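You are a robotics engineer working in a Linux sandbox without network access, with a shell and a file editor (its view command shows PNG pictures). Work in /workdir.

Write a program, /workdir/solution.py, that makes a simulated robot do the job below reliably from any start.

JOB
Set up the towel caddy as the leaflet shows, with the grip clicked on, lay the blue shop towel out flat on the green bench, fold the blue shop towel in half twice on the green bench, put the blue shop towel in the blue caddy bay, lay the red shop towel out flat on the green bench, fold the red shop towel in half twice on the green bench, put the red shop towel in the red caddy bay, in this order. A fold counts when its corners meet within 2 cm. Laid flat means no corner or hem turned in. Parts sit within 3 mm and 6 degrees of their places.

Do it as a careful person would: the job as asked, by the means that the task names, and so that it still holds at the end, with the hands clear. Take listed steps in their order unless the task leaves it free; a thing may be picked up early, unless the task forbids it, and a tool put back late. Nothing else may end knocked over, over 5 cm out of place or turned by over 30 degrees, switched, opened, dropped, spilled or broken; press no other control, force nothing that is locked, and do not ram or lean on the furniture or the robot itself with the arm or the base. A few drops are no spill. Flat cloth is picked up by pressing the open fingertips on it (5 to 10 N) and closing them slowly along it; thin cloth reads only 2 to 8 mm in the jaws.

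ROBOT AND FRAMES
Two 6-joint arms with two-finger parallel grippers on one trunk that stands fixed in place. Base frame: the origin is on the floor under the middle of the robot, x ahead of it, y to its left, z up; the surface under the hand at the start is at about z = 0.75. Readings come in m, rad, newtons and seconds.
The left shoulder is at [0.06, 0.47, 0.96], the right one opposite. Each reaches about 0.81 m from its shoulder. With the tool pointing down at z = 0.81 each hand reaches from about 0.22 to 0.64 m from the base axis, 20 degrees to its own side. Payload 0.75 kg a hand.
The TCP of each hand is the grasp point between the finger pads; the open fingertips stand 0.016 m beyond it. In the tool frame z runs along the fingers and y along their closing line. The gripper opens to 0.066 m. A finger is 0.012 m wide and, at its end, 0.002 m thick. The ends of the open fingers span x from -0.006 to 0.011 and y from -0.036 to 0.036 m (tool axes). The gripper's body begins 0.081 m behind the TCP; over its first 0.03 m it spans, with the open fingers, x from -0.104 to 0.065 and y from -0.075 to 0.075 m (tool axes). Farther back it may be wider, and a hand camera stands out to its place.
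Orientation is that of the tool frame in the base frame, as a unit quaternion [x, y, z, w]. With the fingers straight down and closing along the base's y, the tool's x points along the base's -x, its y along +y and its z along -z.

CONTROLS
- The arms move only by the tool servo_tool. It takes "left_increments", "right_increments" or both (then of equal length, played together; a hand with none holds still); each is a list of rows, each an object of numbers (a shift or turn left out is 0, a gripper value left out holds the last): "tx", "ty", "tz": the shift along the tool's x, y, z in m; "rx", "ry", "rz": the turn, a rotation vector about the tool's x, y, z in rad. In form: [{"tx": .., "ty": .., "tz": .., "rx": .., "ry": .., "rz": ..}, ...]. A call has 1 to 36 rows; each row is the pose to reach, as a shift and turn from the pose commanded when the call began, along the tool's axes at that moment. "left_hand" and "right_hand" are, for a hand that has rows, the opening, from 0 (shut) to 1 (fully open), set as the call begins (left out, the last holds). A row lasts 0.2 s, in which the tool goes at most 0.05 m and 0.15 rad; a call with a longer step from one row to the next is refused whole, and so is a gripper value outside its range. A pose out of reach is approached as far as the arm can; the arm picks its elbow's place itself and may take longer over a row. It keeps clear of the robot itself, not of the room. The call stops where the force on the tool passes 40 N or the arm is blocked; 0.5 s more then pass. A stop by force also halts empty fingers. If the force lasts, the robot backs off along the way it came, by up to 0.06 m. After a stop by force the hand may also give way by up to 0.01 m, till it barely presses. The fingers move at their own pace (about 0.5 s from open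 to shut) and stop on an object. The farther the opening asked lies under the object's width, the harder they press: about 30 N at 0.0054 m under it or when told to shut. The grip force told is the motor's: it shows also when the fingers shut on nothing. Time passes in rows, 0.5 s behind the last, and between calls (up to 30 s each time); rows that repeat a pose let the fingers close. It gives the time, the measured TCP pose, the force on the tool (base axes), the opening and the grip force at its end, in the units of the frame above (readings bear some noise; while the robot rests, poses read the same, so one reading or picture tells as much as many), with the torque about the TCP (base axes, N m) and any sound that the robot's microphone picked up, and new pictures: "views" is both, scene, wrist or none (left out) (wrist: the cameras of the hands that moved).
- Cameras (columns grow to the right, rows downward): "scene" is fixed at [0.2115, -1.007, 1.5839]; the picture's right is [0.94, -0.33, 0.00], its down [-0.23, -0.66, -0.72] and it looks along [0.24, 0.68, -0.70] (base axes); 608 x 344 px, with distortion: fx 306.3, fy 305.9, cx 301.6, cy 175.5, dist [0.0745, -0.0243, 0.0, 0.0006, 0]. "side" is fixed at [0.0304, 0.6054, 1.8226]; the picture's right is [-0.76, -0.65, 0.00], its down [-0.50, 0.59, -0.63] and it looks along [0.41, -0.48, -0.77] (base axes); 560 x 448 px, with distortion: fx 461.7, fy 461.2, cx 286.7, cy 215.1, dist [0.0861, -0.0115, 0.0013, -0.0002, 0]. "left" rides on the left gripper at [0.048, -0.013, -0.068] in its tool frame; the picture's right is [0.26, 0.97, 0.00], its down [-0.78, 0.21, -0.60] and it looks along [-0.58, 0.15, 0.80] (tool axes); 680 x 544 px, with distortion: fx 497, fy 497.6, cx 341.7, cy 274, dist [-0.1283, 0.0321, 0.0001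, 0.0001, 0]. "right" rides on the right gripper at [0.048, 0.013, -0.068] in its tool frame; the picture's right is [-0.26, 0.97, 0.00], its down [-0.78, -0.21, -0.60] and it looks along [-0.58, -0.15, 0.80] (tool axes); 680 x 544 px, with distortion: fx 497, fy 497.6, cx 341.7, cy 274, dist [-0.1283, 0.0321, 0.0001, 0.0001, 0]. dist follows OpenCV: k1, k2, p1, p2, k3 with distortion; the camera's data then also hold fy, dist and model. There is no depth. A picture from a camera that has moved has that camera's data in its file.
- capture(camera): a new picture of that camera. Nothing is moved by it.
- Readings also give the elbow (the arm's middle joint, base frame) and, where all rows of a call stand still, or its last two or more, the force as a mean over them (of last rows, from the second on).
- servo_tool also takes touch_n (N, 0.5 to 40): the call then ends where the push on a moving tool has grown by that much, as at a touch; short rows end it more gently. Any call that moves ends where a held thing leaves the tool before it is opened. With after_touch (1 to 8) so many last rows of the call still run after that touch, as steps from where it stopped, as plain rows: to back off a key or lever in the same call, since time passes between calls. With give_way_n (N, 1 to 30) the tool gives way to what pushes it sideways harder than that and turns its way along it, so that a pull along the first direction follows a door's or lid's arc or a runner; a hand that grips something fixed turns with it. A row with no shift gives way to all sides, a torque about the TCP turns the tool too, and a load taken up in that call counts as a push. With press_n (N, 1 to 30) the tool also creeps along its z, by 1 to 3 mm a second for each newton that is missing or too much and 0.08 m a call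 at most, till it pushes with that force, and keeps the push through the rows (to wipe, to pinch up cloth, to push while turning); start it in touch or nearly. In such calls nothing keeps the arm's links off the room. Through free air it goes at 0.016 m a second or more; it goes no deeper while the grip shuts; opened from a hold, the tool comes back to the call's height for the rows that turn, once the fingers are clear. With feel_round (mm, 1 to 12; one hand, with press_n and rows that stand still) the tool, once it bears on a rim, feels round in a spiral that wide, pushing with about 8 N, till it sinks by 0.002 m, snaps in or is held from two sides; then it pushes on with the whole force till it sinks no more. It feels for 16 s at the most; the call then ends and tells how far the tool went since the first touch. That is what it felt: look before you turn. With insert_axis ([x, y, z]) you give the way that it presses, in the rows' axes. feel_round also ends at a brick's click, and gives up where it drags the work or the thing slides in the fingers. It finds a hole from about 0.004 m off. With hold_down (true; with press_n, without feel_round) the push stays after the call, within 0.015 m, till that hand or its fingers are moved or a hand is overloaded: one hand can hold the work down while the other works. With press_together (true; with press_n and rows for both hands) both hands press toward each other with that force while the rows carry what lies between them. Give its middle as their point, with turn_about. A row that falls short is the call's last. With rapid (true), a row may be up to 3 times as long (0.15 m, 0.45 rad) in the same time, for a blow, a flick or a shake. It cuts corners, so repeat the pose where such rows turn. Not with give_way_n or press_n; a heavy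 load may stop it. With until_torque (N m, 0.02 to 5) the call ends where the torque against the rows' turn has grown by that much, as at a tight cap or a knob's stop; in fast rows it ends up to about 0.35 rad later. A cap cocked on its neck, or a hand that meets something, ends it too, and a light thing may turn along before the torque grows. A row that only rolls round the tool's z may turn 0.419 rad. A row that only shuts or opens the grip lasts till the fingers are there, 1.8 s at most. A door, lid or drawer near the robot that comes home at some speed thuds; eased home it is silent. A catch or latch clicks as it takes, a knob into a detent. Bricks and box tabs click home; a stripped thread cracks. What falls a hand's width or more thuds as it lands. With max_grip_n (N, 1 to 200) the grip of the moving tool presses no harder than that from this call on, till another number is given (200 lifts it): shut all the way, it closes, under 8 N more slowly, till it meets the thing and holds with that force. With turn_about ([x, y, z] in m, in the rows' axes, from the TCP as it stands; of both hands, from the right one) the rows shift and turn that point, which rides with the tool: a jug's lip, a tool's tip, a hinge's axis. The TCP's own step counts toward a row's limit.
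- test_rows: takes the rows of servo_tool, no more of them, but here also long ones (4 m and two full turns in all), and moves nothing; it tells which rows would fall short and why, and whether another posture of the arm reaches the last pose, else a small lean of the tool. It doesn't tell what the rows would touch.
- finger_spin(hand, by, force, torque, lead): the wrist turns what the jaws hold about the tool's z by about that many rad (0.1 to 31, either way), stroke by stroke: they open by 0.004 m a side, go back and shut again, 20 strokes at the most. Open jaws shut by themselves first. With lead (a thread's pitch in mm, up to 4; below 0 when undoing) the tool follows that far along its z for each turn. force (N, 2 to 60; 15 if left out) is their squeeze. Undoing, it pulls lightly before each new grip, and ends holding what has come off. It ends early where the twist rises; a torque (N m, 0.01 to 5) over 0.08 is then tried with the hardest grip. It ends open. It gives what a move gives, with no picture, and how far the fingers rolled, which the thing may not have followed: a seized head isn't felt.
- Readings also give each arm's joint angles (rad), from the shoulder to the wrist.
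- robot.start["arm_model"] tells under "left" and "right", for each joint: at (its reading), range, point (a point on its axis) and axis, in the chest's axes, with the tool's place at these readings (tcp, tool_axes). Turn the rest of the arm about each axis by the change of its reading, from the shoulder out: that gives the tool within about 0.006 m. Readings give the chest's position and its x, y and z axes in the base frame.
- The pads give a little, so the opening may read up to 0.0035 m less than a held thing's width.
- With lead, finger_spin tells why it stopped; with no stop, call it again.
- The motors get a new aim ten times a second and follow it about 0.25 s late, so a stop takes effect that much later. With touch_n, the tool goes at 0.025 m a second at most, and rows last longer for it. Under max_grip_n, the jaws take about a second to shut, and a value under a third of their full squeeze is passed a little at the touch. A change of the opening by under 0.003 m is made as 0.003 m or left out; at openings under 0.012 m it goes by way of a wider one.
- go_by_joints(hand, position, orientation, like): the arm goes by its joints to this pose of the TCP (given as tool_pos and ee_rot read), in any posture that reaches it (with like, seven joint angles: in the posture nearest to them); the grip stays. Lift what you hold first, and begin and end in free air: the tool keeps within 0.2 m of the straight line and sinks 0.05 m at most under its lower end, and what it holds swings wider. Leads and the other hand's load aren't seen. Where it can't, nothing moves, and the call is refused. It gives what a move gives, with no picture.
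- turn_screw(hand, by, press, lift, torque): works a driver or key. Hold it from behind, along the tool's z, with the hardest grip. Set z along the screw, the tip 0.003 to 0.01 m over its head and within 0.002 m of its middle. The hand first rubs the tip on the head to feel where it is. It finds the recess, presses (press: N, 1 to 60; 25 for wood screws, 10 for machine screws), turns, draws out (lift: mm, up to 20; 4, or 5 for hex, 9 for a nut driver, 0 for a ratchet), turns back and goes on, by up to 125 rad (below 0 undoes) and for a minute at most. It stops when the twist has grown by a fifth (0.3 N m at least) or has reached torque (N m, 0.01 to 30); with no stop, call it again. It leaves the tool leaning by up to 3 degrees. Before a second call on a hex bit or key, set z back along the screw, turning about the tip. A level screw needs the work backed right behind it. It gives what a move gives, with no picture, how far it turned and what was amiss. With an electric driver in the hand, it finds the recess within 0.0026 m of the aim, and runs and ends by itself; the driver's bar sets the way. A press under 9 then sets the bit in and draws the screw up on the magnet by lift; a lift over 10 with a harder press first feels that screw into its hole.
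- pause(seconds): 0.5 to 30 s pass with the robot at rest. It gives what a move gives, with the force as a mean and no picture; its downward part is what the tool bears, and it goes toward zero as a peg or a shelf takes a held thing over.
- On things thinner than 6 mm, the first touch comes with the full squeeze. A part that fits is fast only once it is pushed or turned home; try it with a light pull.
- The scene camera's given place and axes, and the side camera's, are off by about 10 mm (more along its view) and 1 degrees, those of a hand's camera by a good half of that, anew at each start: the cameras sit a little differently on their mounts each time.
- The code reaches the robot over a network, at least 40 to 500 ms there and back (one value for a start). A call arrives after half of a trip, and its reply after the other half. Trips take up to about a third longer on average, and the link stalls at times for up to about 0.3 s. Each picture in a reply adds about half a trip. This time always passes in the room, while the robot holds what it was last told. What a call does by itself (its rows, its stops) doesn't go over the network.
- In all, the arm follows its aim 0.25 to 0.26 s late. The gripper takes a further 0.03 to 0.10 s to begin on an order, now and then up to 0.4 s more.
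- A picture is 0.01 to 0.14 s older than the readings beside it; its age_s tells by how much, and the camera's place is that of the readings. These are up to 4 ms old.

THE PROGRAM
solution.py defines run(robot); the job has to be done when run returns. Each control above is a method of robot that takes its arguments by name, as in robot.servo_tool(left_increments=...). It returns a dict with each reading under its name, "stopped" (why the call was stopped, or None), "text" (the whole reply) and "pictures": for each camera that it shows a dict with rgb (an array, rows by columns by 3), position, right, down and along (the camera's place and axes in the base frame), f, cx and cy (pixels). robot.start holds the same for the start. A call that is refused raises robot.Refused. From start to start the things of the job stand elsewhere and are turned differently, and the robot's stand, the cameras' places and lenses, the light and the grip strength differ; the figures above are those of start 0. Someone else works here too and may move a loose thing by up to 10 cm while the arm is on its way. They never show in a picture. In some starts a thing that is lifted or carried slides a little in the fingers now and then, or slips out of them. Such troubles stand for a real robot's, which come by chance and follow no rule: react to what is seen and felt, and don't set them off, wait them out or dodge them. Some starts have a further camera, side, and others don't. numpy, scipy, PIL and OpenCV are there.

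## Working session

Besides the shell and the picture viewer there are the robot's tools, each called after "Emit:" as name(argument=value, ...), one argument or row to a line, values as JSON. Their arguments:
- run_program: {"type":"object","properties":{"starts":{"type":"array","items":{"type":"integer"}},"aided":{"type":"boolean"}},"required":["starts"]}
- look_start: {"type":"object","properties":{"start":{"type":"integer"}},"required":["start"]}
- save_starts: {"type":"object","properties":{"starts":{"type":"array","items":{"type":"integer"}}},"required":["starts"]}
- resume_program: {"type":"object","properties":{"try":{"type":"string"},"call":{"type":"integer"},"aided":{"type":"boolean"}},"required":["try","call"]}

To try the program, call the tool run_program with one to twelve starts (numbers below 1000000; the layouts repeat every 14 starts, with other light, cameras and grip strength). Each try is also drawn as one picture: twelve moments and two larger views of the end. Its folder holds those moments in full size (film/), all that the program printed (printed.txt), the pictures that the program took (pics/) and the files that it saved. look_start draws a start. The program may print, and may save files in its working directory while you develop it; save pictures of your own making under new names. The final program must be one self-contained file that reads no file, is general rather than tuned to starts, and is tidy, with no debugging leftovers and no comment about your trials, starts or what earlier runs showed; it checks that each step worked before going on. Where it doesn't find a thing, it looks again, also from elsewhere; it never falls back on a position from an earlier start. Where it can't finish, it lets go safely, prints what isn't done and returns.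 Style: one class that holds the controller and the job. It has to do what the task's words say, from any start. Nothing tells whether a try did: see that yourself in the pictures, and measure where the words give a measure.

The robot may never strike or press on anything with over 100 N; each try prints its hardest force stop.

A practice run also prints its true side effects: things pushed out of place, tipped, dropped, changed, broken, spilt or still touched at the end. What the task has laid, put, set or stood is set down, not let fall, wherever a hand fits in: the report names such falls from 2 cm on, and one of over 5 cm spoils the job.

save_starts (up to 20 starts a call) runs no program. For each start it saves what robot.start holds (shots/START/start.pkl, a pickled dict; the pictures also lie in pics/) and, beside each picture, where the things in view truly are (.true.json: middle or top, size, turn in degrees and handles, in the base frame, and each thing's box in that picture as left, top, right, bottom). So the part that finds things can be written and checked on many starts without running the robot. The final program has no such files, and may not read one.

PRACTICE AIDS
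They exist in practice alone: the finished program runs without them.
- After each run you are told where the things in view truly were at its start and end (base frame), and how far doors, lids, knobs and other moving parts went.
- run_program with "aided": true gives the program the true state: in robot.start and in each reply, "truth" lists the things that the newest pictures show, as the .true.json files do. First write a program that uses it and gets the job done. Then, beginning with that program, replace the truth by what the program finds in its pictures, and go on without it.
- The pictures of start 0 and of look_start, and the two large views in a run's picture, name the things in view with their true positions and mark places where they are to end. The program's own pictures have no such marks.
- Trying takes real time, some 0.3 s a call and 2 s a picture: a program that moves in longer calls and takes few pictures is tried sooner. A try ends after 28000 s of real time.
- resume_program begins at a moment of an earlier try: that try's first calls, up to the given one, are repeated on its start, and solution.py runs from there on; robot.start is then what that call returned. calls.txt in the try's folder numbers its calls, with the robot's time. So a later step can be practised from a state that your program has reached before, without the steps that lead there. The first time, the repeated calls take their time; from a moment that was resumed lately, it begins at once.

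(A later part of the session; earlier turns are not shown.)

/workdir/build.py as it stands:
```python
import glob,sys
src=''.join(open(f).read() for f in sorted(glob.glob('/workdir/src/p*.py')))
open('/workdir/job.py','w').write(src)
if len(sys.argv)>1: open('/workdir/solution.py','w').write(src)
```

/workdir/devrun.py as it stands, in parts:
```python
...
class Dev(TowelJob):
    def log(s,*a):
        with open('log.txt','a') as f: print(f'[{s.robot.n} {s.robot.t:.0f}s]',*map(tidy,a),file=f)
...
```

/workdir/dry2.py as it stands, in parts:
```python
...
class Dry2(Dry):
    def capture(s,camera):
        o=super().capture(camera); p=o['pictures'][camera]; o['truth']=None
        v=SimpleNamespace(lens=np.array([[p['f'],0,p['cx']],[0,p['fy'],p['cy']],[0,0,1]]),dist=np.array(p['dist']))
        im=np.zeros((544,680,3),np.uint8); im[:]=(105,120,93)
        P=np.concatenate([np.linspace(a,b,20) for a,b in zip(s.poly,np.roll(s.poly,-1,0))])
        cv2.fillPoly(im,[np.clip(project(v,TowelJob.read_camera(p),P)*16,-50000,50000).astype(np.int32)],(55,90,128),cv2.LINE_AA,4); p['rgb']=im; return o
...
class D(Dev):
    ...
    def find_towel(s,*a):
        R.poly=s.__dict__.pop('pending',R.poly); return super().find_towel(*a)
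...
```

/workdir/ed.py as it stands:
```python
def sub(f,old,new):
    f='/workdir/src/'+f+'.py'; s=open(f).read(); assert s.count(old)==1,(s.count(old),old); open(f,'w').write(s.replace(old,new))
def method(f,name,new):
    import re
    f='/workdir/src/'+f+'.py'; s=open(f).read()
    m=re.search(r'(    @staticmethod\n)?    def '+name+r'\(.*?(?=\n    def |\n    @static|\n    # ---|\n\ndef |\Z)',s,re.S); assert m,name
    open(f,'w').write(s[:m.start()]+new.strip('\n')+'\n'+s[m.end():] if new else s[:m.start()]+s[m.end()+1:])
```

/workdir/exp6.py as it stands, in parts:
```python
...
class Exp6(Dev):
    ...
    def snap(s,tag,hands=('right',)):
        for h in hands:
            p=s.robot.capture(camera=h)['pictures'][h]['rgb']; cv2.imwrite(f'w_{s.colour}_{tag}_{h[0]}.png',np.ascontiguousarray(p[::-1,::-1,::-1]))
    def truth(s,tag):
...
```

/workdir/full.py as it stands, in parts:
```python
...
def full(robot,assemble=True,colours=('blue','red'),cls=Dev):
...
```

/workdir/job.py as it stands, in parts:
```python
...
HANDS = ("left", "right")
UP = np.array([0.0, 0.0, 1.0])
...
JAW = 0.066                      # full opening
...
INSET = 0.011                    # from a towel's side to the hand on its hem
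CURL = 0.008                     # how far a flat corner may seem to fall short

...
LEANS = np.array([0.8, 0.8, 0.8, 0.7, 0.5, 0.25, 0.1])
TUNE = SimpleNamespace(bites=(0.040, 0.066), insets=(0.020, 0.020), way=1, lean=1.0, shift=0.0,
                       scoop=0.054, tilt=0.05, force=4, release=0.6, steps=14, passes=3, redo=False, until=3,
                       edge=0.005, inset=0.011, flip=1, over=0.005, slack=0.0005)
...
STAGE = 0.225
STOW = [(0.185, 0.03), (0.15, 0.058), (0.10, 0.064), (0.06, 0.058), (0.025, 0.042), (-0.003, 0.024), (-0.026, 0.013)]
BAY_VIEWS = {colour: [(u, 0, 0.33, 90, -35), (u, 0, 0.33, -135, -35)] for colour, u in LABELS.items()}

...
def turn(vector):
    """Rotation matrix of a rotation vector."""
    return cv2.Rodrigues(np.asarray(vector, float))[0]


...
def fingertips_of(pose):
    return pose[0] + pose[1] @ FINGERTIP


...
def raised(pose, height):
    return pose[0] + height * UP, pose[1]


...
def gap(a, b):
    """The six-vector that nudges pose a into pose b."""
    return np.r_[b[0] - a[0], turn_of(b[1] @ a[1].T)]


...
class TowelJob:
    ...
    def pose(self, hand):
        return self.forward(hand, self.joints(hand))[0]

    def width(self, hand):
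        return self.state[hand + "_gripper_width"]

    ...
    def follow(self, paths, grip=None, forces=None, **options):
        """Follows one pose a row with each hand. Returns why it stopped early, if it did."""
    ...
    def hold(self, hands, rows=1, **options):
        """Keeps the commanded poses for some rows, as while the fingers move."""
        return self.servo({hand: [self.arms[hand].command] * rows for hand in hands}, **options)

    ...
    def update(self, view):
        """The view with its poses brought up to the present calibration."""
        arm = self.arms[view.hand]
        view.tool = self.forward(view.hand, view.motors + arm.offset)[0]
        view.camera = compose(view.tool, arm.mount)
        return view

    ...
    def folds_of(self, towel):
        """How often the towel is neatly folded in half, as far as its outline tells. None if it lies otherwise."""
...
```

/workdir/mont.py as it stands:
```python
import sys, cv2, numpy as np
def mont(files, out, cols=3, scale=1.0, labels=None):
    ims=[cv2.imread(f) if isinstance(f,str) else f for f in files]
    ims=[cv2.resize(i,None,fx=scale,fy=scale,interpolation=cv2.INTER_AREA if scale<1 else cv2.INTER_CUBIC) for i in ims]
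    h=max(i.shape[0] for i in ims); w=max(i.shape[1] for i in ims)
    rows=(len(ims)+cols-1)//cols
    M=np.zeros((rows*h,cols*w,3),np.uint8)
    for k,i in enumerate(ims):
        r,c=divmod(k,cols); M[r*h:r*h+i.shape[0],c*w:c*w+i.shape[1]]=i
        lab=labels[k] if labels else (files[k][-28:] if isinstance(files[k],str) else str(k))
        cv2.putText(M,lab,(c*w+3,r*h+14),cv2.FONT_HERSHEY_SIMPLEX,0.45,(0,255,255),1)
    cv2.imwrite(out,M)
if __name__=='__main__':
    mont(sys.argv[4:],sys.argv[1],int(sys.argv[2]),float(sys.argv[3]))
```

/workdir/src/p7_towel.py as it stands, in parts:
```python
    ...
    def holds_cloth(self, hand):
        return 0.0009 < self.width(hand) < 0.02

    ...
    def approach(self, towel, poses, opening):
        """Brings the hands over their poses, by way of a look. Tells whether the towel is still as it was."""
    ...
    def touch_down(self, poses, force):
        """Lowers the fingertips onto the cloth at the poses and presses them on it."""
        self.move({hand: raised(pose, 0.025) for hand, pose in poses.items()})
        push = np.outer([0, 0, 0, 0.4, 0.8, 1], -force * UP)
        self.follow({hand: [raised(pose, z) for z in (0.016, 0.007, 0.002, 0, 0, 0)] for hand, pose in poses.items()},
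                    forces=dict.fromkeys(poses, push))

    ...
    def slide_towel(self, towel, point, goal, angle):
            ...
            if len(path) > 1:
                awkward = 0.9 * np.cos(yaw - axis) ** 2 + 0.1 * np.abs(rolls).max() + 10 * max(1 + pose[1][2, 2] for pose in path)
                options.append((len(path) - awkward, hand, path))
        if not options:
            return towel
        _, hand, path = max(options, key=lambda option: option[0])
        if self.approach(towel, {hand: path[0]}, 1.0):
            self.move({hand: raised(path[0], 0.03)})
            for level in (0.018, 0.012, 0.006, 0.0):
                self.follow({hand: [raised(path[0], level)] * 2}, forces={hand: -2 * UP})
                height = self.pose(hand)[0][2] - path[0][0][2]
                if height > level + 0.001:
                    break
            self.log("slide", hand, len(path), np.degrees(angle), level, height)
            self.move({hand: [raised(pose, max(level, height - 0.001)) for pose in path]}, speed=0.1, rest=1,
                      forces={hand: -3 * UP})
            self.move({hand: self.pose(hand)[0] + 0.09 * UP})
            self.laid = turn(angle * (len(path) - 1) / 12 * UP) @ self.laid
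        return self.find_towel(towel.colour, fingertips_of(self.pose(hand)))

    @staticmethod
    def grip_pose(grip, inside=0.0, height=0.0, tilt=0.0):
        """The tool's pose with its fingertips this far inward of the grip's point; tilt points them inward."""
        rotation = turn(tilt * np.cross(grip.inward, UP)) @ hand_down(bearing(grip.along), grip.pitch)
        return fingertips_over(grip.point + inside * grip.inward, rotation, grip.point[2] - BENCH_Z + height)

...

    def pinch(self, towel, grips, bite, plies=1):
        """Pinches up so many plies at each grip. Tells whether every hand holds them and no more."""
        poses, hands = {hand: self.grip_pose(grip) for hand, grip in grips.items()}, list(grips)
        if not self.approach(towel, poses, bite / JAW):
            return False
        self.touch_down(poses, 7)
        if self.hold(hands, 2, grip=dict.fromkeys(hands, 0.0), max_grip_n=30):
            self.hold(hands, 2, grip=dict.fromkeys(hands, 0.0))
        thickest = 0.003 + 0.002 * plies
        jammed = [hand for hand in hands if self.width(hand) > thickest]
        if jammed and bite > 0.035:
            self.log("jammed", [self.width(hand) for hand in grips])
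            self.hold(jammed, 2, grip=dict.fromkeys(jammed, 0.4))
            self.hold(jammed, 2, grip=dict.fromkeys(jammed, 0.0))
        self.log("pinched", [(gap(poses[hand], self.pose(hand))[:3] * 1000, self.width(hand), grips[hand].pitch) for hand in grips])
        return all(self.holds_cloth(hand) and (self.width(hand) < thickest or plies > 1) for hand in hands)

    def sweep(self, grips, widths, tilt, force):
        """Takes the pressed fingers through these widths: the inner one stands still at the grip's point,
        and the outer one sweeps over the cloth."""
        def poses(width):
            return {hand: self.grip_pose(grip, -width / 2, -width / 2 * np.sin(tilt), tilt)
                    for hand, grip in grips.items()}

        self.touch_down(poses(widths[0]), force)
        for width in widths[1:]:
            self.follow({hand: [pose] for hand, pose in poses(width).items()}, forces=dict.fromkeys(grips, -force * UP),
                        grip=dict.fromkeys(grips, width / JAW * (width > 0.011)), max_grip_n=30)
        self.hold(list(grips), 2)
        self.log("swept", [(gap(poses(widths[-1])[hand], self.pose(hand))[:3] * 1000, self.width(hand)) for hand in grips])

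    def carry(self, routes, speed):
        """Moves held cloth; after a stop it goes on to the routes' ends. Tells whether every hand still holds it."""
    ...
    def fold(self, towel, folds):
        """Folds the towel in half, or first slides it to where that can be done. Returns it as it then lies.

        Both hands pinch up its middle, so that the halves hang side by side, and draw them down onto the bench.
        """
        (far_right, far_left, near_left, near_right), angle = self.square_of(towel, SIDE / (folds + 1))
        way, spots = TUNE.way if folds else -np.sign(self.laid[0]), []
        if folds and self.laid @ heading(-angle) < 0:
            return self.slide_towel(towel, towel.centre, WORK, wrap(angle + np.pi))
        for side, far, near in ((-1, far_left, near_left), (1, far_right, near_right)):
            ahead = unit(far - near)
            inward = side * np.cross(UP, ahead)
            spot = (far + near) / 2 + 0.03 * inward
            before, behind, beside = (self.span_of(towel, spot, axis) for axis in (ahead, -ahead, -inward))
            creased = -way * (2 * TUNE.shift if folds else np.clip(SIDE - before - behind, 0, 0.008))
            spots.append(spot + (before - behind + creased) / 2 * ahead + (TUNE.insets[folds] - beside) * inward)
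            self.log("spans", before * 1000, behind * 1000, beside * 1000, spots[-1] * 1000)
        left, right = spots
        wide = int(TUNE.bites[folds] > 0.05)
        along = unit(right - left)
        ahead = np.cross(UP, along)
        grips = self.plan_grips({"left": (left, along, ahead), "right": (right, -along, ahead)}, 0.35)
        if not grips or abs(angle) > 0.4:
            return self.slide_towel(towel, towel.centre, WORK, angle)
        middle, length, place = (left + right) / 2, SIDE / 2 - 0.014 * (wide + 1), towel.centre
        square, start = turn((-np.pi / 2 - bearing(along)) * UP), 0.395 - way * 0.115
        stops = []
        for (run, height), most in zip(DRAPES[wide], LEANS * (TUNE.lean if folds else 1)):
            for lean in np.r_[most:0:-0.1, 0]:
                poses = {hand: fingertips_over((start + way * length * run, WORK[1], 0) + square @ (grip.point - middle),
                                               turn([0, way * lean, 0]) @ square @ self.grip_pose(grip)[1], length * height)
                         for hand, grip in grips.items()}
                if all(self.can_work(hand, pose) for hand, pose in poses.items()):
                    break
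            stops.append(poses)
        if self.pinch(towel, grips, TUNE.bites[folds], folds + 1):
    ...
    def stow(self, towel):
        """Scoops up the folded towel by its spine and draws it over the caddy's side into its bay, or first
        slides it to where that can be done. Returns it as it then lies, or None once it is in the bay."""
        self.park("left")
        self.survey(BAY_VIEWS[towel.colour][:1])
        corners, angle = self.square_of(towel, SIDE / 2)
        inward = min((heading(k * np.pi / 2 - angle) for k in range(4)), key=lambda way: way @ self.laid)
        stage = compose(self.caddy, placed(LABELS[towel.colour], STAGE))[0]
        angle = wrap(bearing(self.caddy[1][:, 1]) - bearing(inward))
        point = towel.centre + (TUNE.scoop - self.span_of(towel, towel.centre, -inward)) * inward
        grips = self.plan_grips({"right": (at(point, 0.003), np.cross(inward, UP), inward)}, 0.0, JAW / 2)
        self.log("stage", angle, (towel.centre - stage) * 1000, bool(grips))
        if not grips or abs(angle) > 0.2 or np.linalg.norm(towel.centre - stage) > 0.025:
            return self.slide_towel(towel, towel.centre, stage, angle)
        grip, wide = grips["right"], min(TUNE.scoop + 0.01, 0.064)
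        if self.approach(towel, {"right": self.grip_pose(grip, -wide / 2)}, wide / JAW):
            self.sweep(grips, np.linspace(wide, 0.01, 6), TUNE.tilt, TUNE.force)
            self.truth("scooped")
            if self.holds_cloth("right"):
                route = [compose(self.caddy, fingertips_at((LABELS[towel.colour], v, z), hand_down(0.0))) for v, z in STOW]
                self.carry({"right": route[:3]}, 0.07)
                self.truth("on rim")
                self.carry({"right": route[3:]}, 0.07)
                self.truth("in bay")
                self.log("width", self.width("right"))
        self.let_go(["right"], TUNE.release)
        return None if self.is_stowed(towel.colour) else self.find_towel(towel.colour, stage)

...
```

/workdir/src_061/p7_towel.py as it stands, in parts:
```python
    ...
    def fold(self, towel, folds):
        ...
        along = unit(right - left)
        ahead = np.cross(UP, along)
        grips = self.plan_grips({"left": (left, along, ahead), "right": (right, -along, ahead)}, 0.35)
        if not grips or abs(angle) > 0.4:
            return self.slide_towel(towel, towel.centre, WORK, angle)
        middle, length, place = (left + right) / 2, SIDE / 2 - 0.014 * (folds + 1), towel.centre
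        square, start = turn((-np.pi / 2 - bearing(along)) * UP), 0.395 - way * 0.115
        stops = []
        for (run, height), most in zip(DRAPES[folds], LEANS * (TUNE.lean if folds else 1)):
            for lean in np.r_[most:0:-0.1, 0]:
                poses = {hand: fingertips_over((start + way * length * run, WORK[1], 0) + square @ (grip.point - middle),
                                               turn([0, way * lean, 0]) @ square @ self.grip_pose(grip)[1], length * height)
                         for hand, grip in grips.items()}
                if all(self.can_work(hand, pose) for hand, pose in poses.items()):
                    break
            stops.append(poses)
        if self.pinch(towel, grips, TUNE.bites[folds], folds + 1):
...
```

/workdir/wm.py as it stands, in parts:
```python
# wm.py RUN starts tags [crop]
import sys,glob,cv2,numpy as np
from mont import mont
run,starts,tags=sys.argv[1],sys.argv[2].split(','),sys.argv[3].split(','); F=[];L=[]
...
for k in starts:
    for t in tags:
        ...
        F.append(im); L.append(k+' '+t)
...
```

```bash
cd /workdir && cat > t44.py <<'E'
import sys,glob,re,numpy as np
f=lambda a:str(np.round(a).astype(int).tolist()).replace(' ','')
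def arr(l,tag): return np.array(eval('[['+l.split(tag)[1].split('[[',1)[1].lstrip('[').split(']]')[0]+']]'),float)
for run in sys.argv[1:]:
 for d in sorted(glob.glob(f'runs/{run}*')):
    L=open(d+'/log.txt').read().split('\n')
    for i,l in enumerate(L):
        if 'TRUE plumb' in l and [x for x in L[:i] if 'STATE' in x][-1].endswith(' 1'):
            A=arr([x for x in L[:i] if 'SEEN' in x][-1],'TRUE'); P=arr(l,'plumb'); H=arr([x for x in L[i:] if 'TRUE hanging' in x][0],'hanging')
            E=arr([x for x in L[i:] if 'SEEN' in x][0],'TRUE')
            o=np.argsort(-A[:,0]); BO,LI=sorted(o[:2],key=lambda k:-A[k,2]); TO,UI=sorted(o[2:],key=lambda k:-A[k,2]); K=[BO,LI,UI,TO]
            if np.ptp(P[:,2])<10: print(d[14:],'hang x',f(H[K,0]-280),'z',f(H[K,2]),'end x',f(E[K,0]-420),'y',f(E[K,1]+90),'z',f(E[K,2]),'sides',[x for x in L[i:] if 'SEEN' in x][0].split('sides')[1].split('curl')[0])
E
python3 t44.py 063 065 068 069; python3 wm.py 069 149,153,155,157,159,160 hanging 200,680,150,544 3
```

```text
102 hang x [-2,-8,-14,-32] z [27,25,30,38] end x [0,-8,-9,-12] y [9,10,18,19] z [3,4,4,11] sides  [146, 139, 135, 134] 
106 hang x [11,4,2,-14] z [10,9,12,25] end x [-9,-16,-20,-12] y [24,24,30,21] z [2,4,4,12] sides  [142, 145, 136, 136] 
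108 hang x [1,-1,-10,-22] z [27,25,30,37] end x [-1,-12,-14,-15] y [15,17,22,22] z [1,1,2,5] sides  [141, 141, 137, 133] 
109 hang x [8,-23,-22,-32] z [29,36,34,42] end x [-2,-9,-11,-11] y [2,2,7,7] z [1,2,3,14] sides  [146, 136, 136, 139] 
111 hang x [11,-8,-11,-28] z [32,29,29,39] end x [-2,-9,-13,-13] y [-10,-11,10,8] z [1,2,3,14] sides  [135, 161, 137, 137] 
138 hang x [-1,-2,-5,-29] z [25,25,27,38] end x [-6,-10,-12,-11] y [8,7,6,7] z [1,2,4,11] sides  [138, 138, 138, 140] 
140 hang x [1,-1,-4,-17] z [16,18,33,39] end x [4,1,14,-4] y [6,2,-2,6] z [1,3,4,4] sides  [139, 139, 123, 139] 
141 hang x [4,-4,-10,-31] z [31,27,35,43] end x [-7,-19,-20,-17] y [20,21,14,12] z [1,1,2,8] sides  [144, 146, 142, 133] 
148 hang x [5,-1,-7,-34] z [24,23,42,50] end x [5,-2,8,8] y [9,12,7,-1] z [1,3,4,11] sides  [140, 148, 138, 138] 
149 hang x [2,-8,-10,-32] z [28,26,34,39] end x [-7,-14,-12,-14] y [11,14,17,18] z [1,2,3,10] sides  [141, 138, 138, 141] 
152 hang x [-5,0,-5,-31] z [27,26,35,38] end x [7,10,7,-6] y [-6,-8,-5,0] z [3,3,5,10] sides  [142, 142, 135, 137] 
153 hang x [-1,-5,-8,-33] z [25,27,37,41] end x [2,-4,-9,-12] y [8,9,-2,-3] z [1,2,1,8] sides  [145, 148, 135, 137] 
154 hang x [-1,4,-4,-26] z [23,24,35,36] end x [-16,-7,-12,-17] y [14,12,6,8] z [2,1,2,8] sides  [141, 138, 138, 135] 
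155 hang x [-13,-17,-14,-31] z [25,25,29,38] end x [3,-1,-19,-20] y [17,18,11,11] z [1,2,1,6] sides  [143, 141, 136, 135] 
157 hang x [13,6,-12,-33] z [30,26,31,39] end x [16,5,7,2] y [-4,-4,1,2] z [1,1,3,8] sides  [142, 140, 138, 130] 
159 hang x [4,-1,-10,-28] z [30,31,34,37] end x [9,5,-5,-12] y [-2,-4,4,7] z [2,4,1,6] sides  [136, 147, 140, 134] 
160 hang x [-6,-9,-11,-39] z [24,23,35,39] end x [-9,-18,-15,-16] y [10,14,12,12] z [2,3,4,12] sides  [139, 136, 137, 138] 
```

View /workdir/v/a.png

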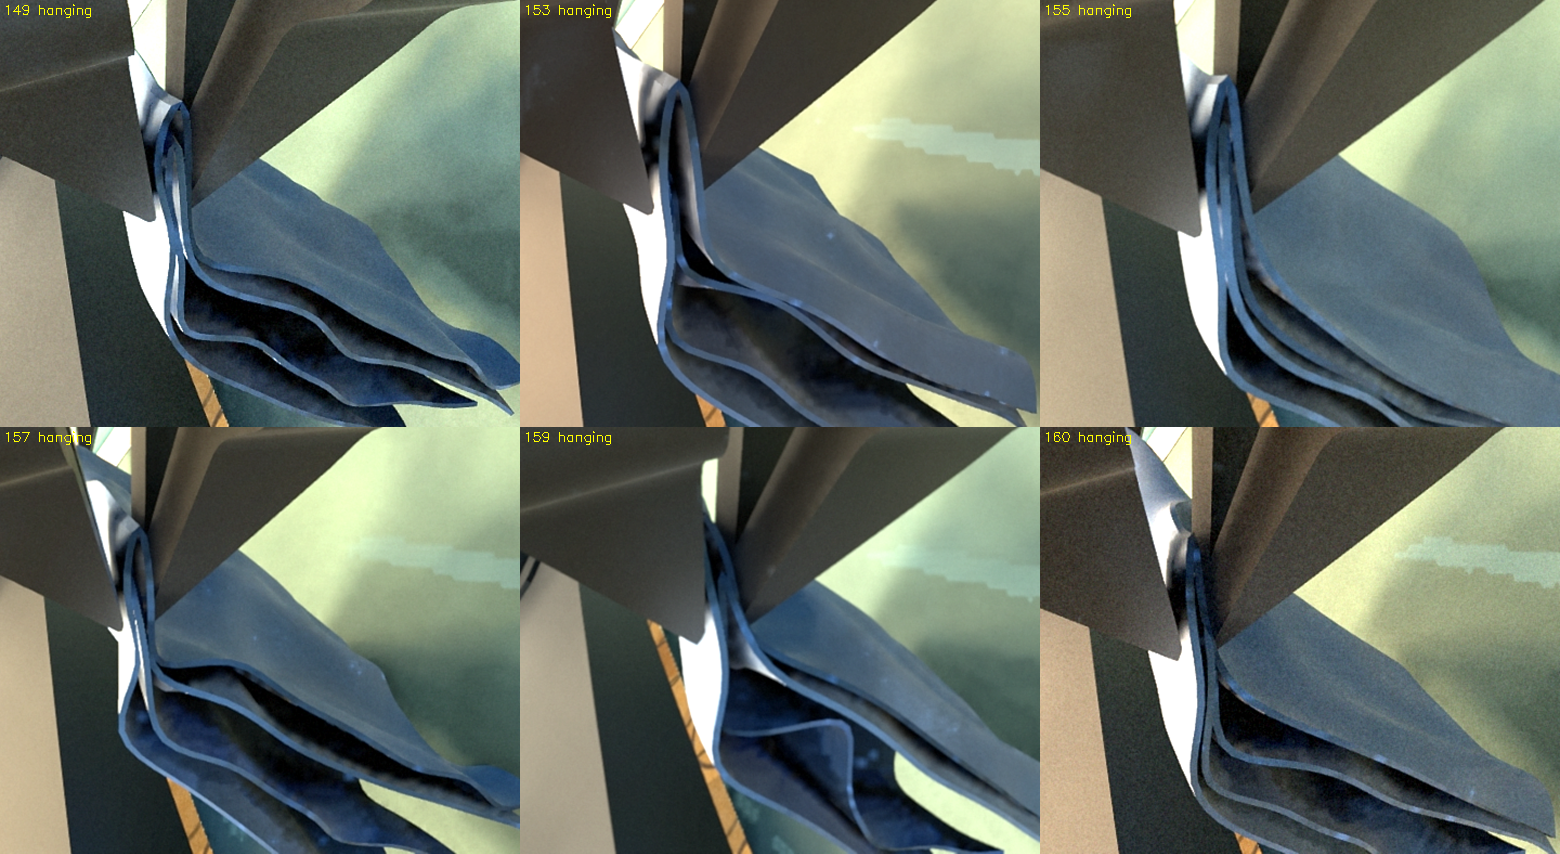

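```bash
cd /workdir && cp -r src src_069 && cat > e1.py <<'E'
from ed import *
method('p7_towel','pinch','''    def pinch(self, towel, grips, bite, plies=1):
        """Pinches up so many plies at each grip. Tells whether every hand holds them and no more."""
        poses, hands = {hand: self.grip_pose(grip, tilt=LEVEL * (plies == 2)) for hand, grip in grips.items()}, list(grips)
        if not self.approach(towel, poses, (TUNE.seed[0] if plies == 2 else bite) / JAW):
            return False
        if plies == 2:
            self.crease(poses, bite)
        self.touch_down(poses, 10 if plies == 2 else 7)
        if self.hold(hands, 2, grip=dict.fromkeys(hands, 0.0), max_grip_n=30):
            self.hold(hands, 2, grip=dict.fromkeys(hands, 0.0))
        self.log("pinched", [(gap(poses[hand], self.pose(hand))[:3] * 1000, self.width(hand), grips[hand].pitch) for hand in grips])
        return all(self.holds_cloth(hand) and (self.width(hand) < 0.005 or plies > 1) for hand in hands)

    def crease(self, poses, opening):
        """Nips a ridge into the strip under both hands, so that its two plies rise as one in the pinch that follows."""
        wide, narrow = np.array(TUNE.seed) / JAW
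        if TUNE.pin:
            self.hold(["left"], 1, grip={"left": 0.0})
            self.touch_down(poses, TUNE.nip)
            self.hold(["right"], 2, grip={"right": narrow}, max_grip_n=30)
            self.mark("seed")
            self.follow({"left": [raised(poses["left"], z) for z in (0, 0.006, 0.016, 0.02)]})
            self.hold(["left"], 1, grip={"left": wide})
            self.touch_down({"left": poses["left"]}, 10)
            self.hold(["left"], 2, grip={"left": narrow})
        else:
            self.touch_down(poses, TUNE.nip)
            self.hold(HANDS, 2, grip=dict.fromkeys(HANDS, narrow), max_grip_n=30)
            self.mark("seed")
        self.follow({hand: [raised(pose, z) for z in (0, 0, 0.002, 0.008, 0.016, 0.02)] for hand, pose in poses.items()})
        self.hold(HANDS, 1, grip=dict.fromkeys(HANDS, opening / JAW))
''')
sub('p7_towel','''            for level in (0.018, 0.012, 0.006, 0.0):
''','''            for level in (0.018, 0.012, 0.006, 0.0) if self.folds_of(towel) is None else (0.0,):
''')
sub('p7_towel','''            self.laid = turn(angle * (len(path) - 1) / 12 * UP) @ self.laid
        return self.find_towel(towel.colour, fingertips_of(self.pose(hand)))
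''','''            slid = self.find_towel(towel.colour, fingertips_of(self.pose(hand)))
            if np.linalg.norm(slid.outline[::20, None] - towel.outline, axis=2).min(1).mean() > 0.006:
                self.laid = turn(angle * (len(path) - 1) / 12 * UP) @ self.laid
            return slid
        return self.find_towel(towel.colour, towel.centre)
''')
sub('p7_towel','''        wide = int(TUNE.bites[folds] > 0.05)
''','')
sub('p7_towel','(wide + 1)','(folds + 1)')
s=open('src/p7_towel.py').read().replace('DRAPES[wide]','DRAPES[folds]').replace('for v, z in STOW]','for v, z in STOWS[TUNE.stow]]'); open('src/p7_towel.py','w').write(s)
sub('p0_head','bites=(0.040, 0.066),','bites=(0.040, 0.055), seed=(0.035, 0.017), pin=False, nip=10, stow=0,')
sub('p0_head','steps=14, passes=3','steps=16, passes=3')
sub('p0_head','''STOW = [(0.185, 0.03), (0.15, 0.058), (0.10, 0.064), (0.06, 0.058), (0.025, 0.042), (-0.003, 0.024), (-0.026, 0.013)]
''','''STOWS = [[(0.185, 0.03), (0.15, 0.058), (0.10, 0.064), (0.06, 0.058), (0.025, 0.042), (-0.003, 0.024), (-0.026, 0.013)],
         [(0.185, 0.03), (0.15, 0.065), (0.105, 0.088), (0.06, 0.092), (0.02, 0.075), (-0.008, 0.045), (-0.028, 0.013)]]
''')
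sub('p0_head','''CURL = 0.008 ''','''LEVEL = -0.01                    # the tilt at which both fingertips of a leaning hand press alike
CURL = 0.008 ''')
E
PYTHONPATH=. python3 e1.py && python3 build.py && cat > exp9.py <<'E'
from exp6 import *
class Exp9(Dev):
    variants=None
    def snap(s,tag):
        p=s.robot.capture(camera='right')['pictures']['right']['rgb']; cv2.imwrite(f'w_{s.colour}_{s.colour[0]}{tag}_r.png',np.ascontiguousarray(p[::-1,::-1,::-1]))
    second=False
    def pinch(s,towel,grips,bite,plies=1):
        s.second=plies==2; return super().pinch(towel,grips,bite,plies)
    def mark(s,part):
        if isinstance(part,str) and part=='seed': s.snap('seed')
        else: super().mark(part)
    def truth(s,tag):
        if tag=='hanging' and not s.second: return
        super().truth(tag)
        if s.second and tag in('pinched',): s.snap(tag)
    def put_away(s,c):
        v=s.variants(c); vars(TUNE).update(v); s.log('VARIANT',c,v); return super().put_away(c)
E
cat > solution.py <<'E'
import sys; sys.path.insert(0,'/workdir')
from exp9 import *
def variants(s,c):
    k=K+(c=='red')
    return dict(pin=k%2==0,nip=10 if k%2==0 else 15,stow=k//2%2)
Exp9.variants=variants
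@guarded
def run(robot): full(robot,cls=Exp9)
E
cat dry2.py | head -40; python3 dry2.py 2>&1 | tail -5
```

```text
"""kinematic dry run of the cloth code with a drawn towel"""
import sys,os,pickle,json,shutil; sys.path.insert(0,'/workdir')
src=open('/workdir/dry.py').read().split("shutil.rmtree")[0]; ARGS=sys.argv[1:]; sys.argv=sys.argv[:1]; exec(src)
from devrun import *
for a in ARGS: exec(a)
class Dry2(Dry):
    def capture(s,camera):
        o=super().capture(camera); p=o['pictures'][camera]; o['truth']=None
        v=SimpleNamespace(lens=np.array([[p['f'],0,p['cx']],[0,p['fy'],p['cy']],[0,0,1]]),dist=np.array(p['dist']))
        im=np.zeros((544,680,3),np.uint8); im[:]=(105,120,93)
        P=np.concatenate([np.linspace(a,b,20) for a,b in zip(s.poly,np.roll(s.poly,-1,0))])
        cv2.fillPoly(im,[np.clip(project(v,TowelJob.read_camera(p),P)*16,-50000,50000).astype(np.int32)],(55,90,128),cv2.LINE_AA,4); p['rgb']=im; return o
def sq(x0,x1,y0,y1): return np.array([[x1,y0,.751],[x1,y1,.751],[x0,y1,.751],[x0,y0,.751]])
class D(Dev):
    def truth(s,tag):
        if tag=='hanging':
            w=np.ptp(R.poly[:,1])/2; s.pending=sq(.37,.50,-.015-w,-.015+w) if w<.1 else sq(.27,.40,-.015-w,-.015+w)
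        if tag=='in bay': R.poly=(sq(-.17,-.03,-.07,.07)-[0,0,.75])@s.caddy[1].T+s.caddy[0]
    def slide_towel(s,T,p,g,a):
        s.pending=(R.poly-p)@turn(a*UP).T+g; return super().slide_towel(T,p,g,a)
    def find_towel(s,*a):
        R.poly=s.__dict__.pop('pending',R.poly); return super().find_towel(*a)
    def lay_out(s,h,w):
        super().lay_out(h,w); R.poly=sq(.29,.56,-.152,.122) if len(h)==2 else np.array([[.54,0,.751],[.3,.08,.751],[.2,-.02,.751],[.3,-.08,.751]])
    def mark(s,x): pass
    def survey(s,P): return [s.view_caddy(*p) or print('NO VIEW',p) for p in P]
    def track_caddy(s,v): return True
shutil.rmtree('/tmp/dry',ignore_errors=True); os.makedirs('/tmp/dry'); os.chdir('/tmp/dry')
for poly in ([[.38,.222],[.33,.25],[.31,.33],[.265,.32],[.27,.19],[.245,.17],[.245,.111],[.3,.111],[.35,.16]],):
    R=Dry2(); R.poly=np.c_[poly,np.full(len(poly),.751)]; s=D(Counting(R))
    for a in s.arms.values(): a.gains=np.ones(3,np.float32)
    try:
        s.caddy=(at((.417,-.388),0),turn([0,0,.07])); s.put_away('blue')
    except Exception: s.log(traceback.format_exc())
print(''.join(l[:200].rstrip()+'\n' for l in open('log.txt') if 'MISS' not in l and 'unmoved' not in l and '~^' not in l))
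[237 313s] stage 0.00091 [-0.00486, -0.0141, 0.0] True
[248 326s] swept [[[5.1, 6.8, 12.0], 0.002]]
[250 332s] width 0.002
[257 341s] SEEN blue area 0.244 sides [136, 137, 136, 136] curl [1, 2, 2, 2] bend [1, 0, 1, 1] TRUE [[[320, 310, 1], [263, 245, 1], [245, 111, 1], [380, 222, 1]], 0.24, 0.808, 'maxd', 213]
```

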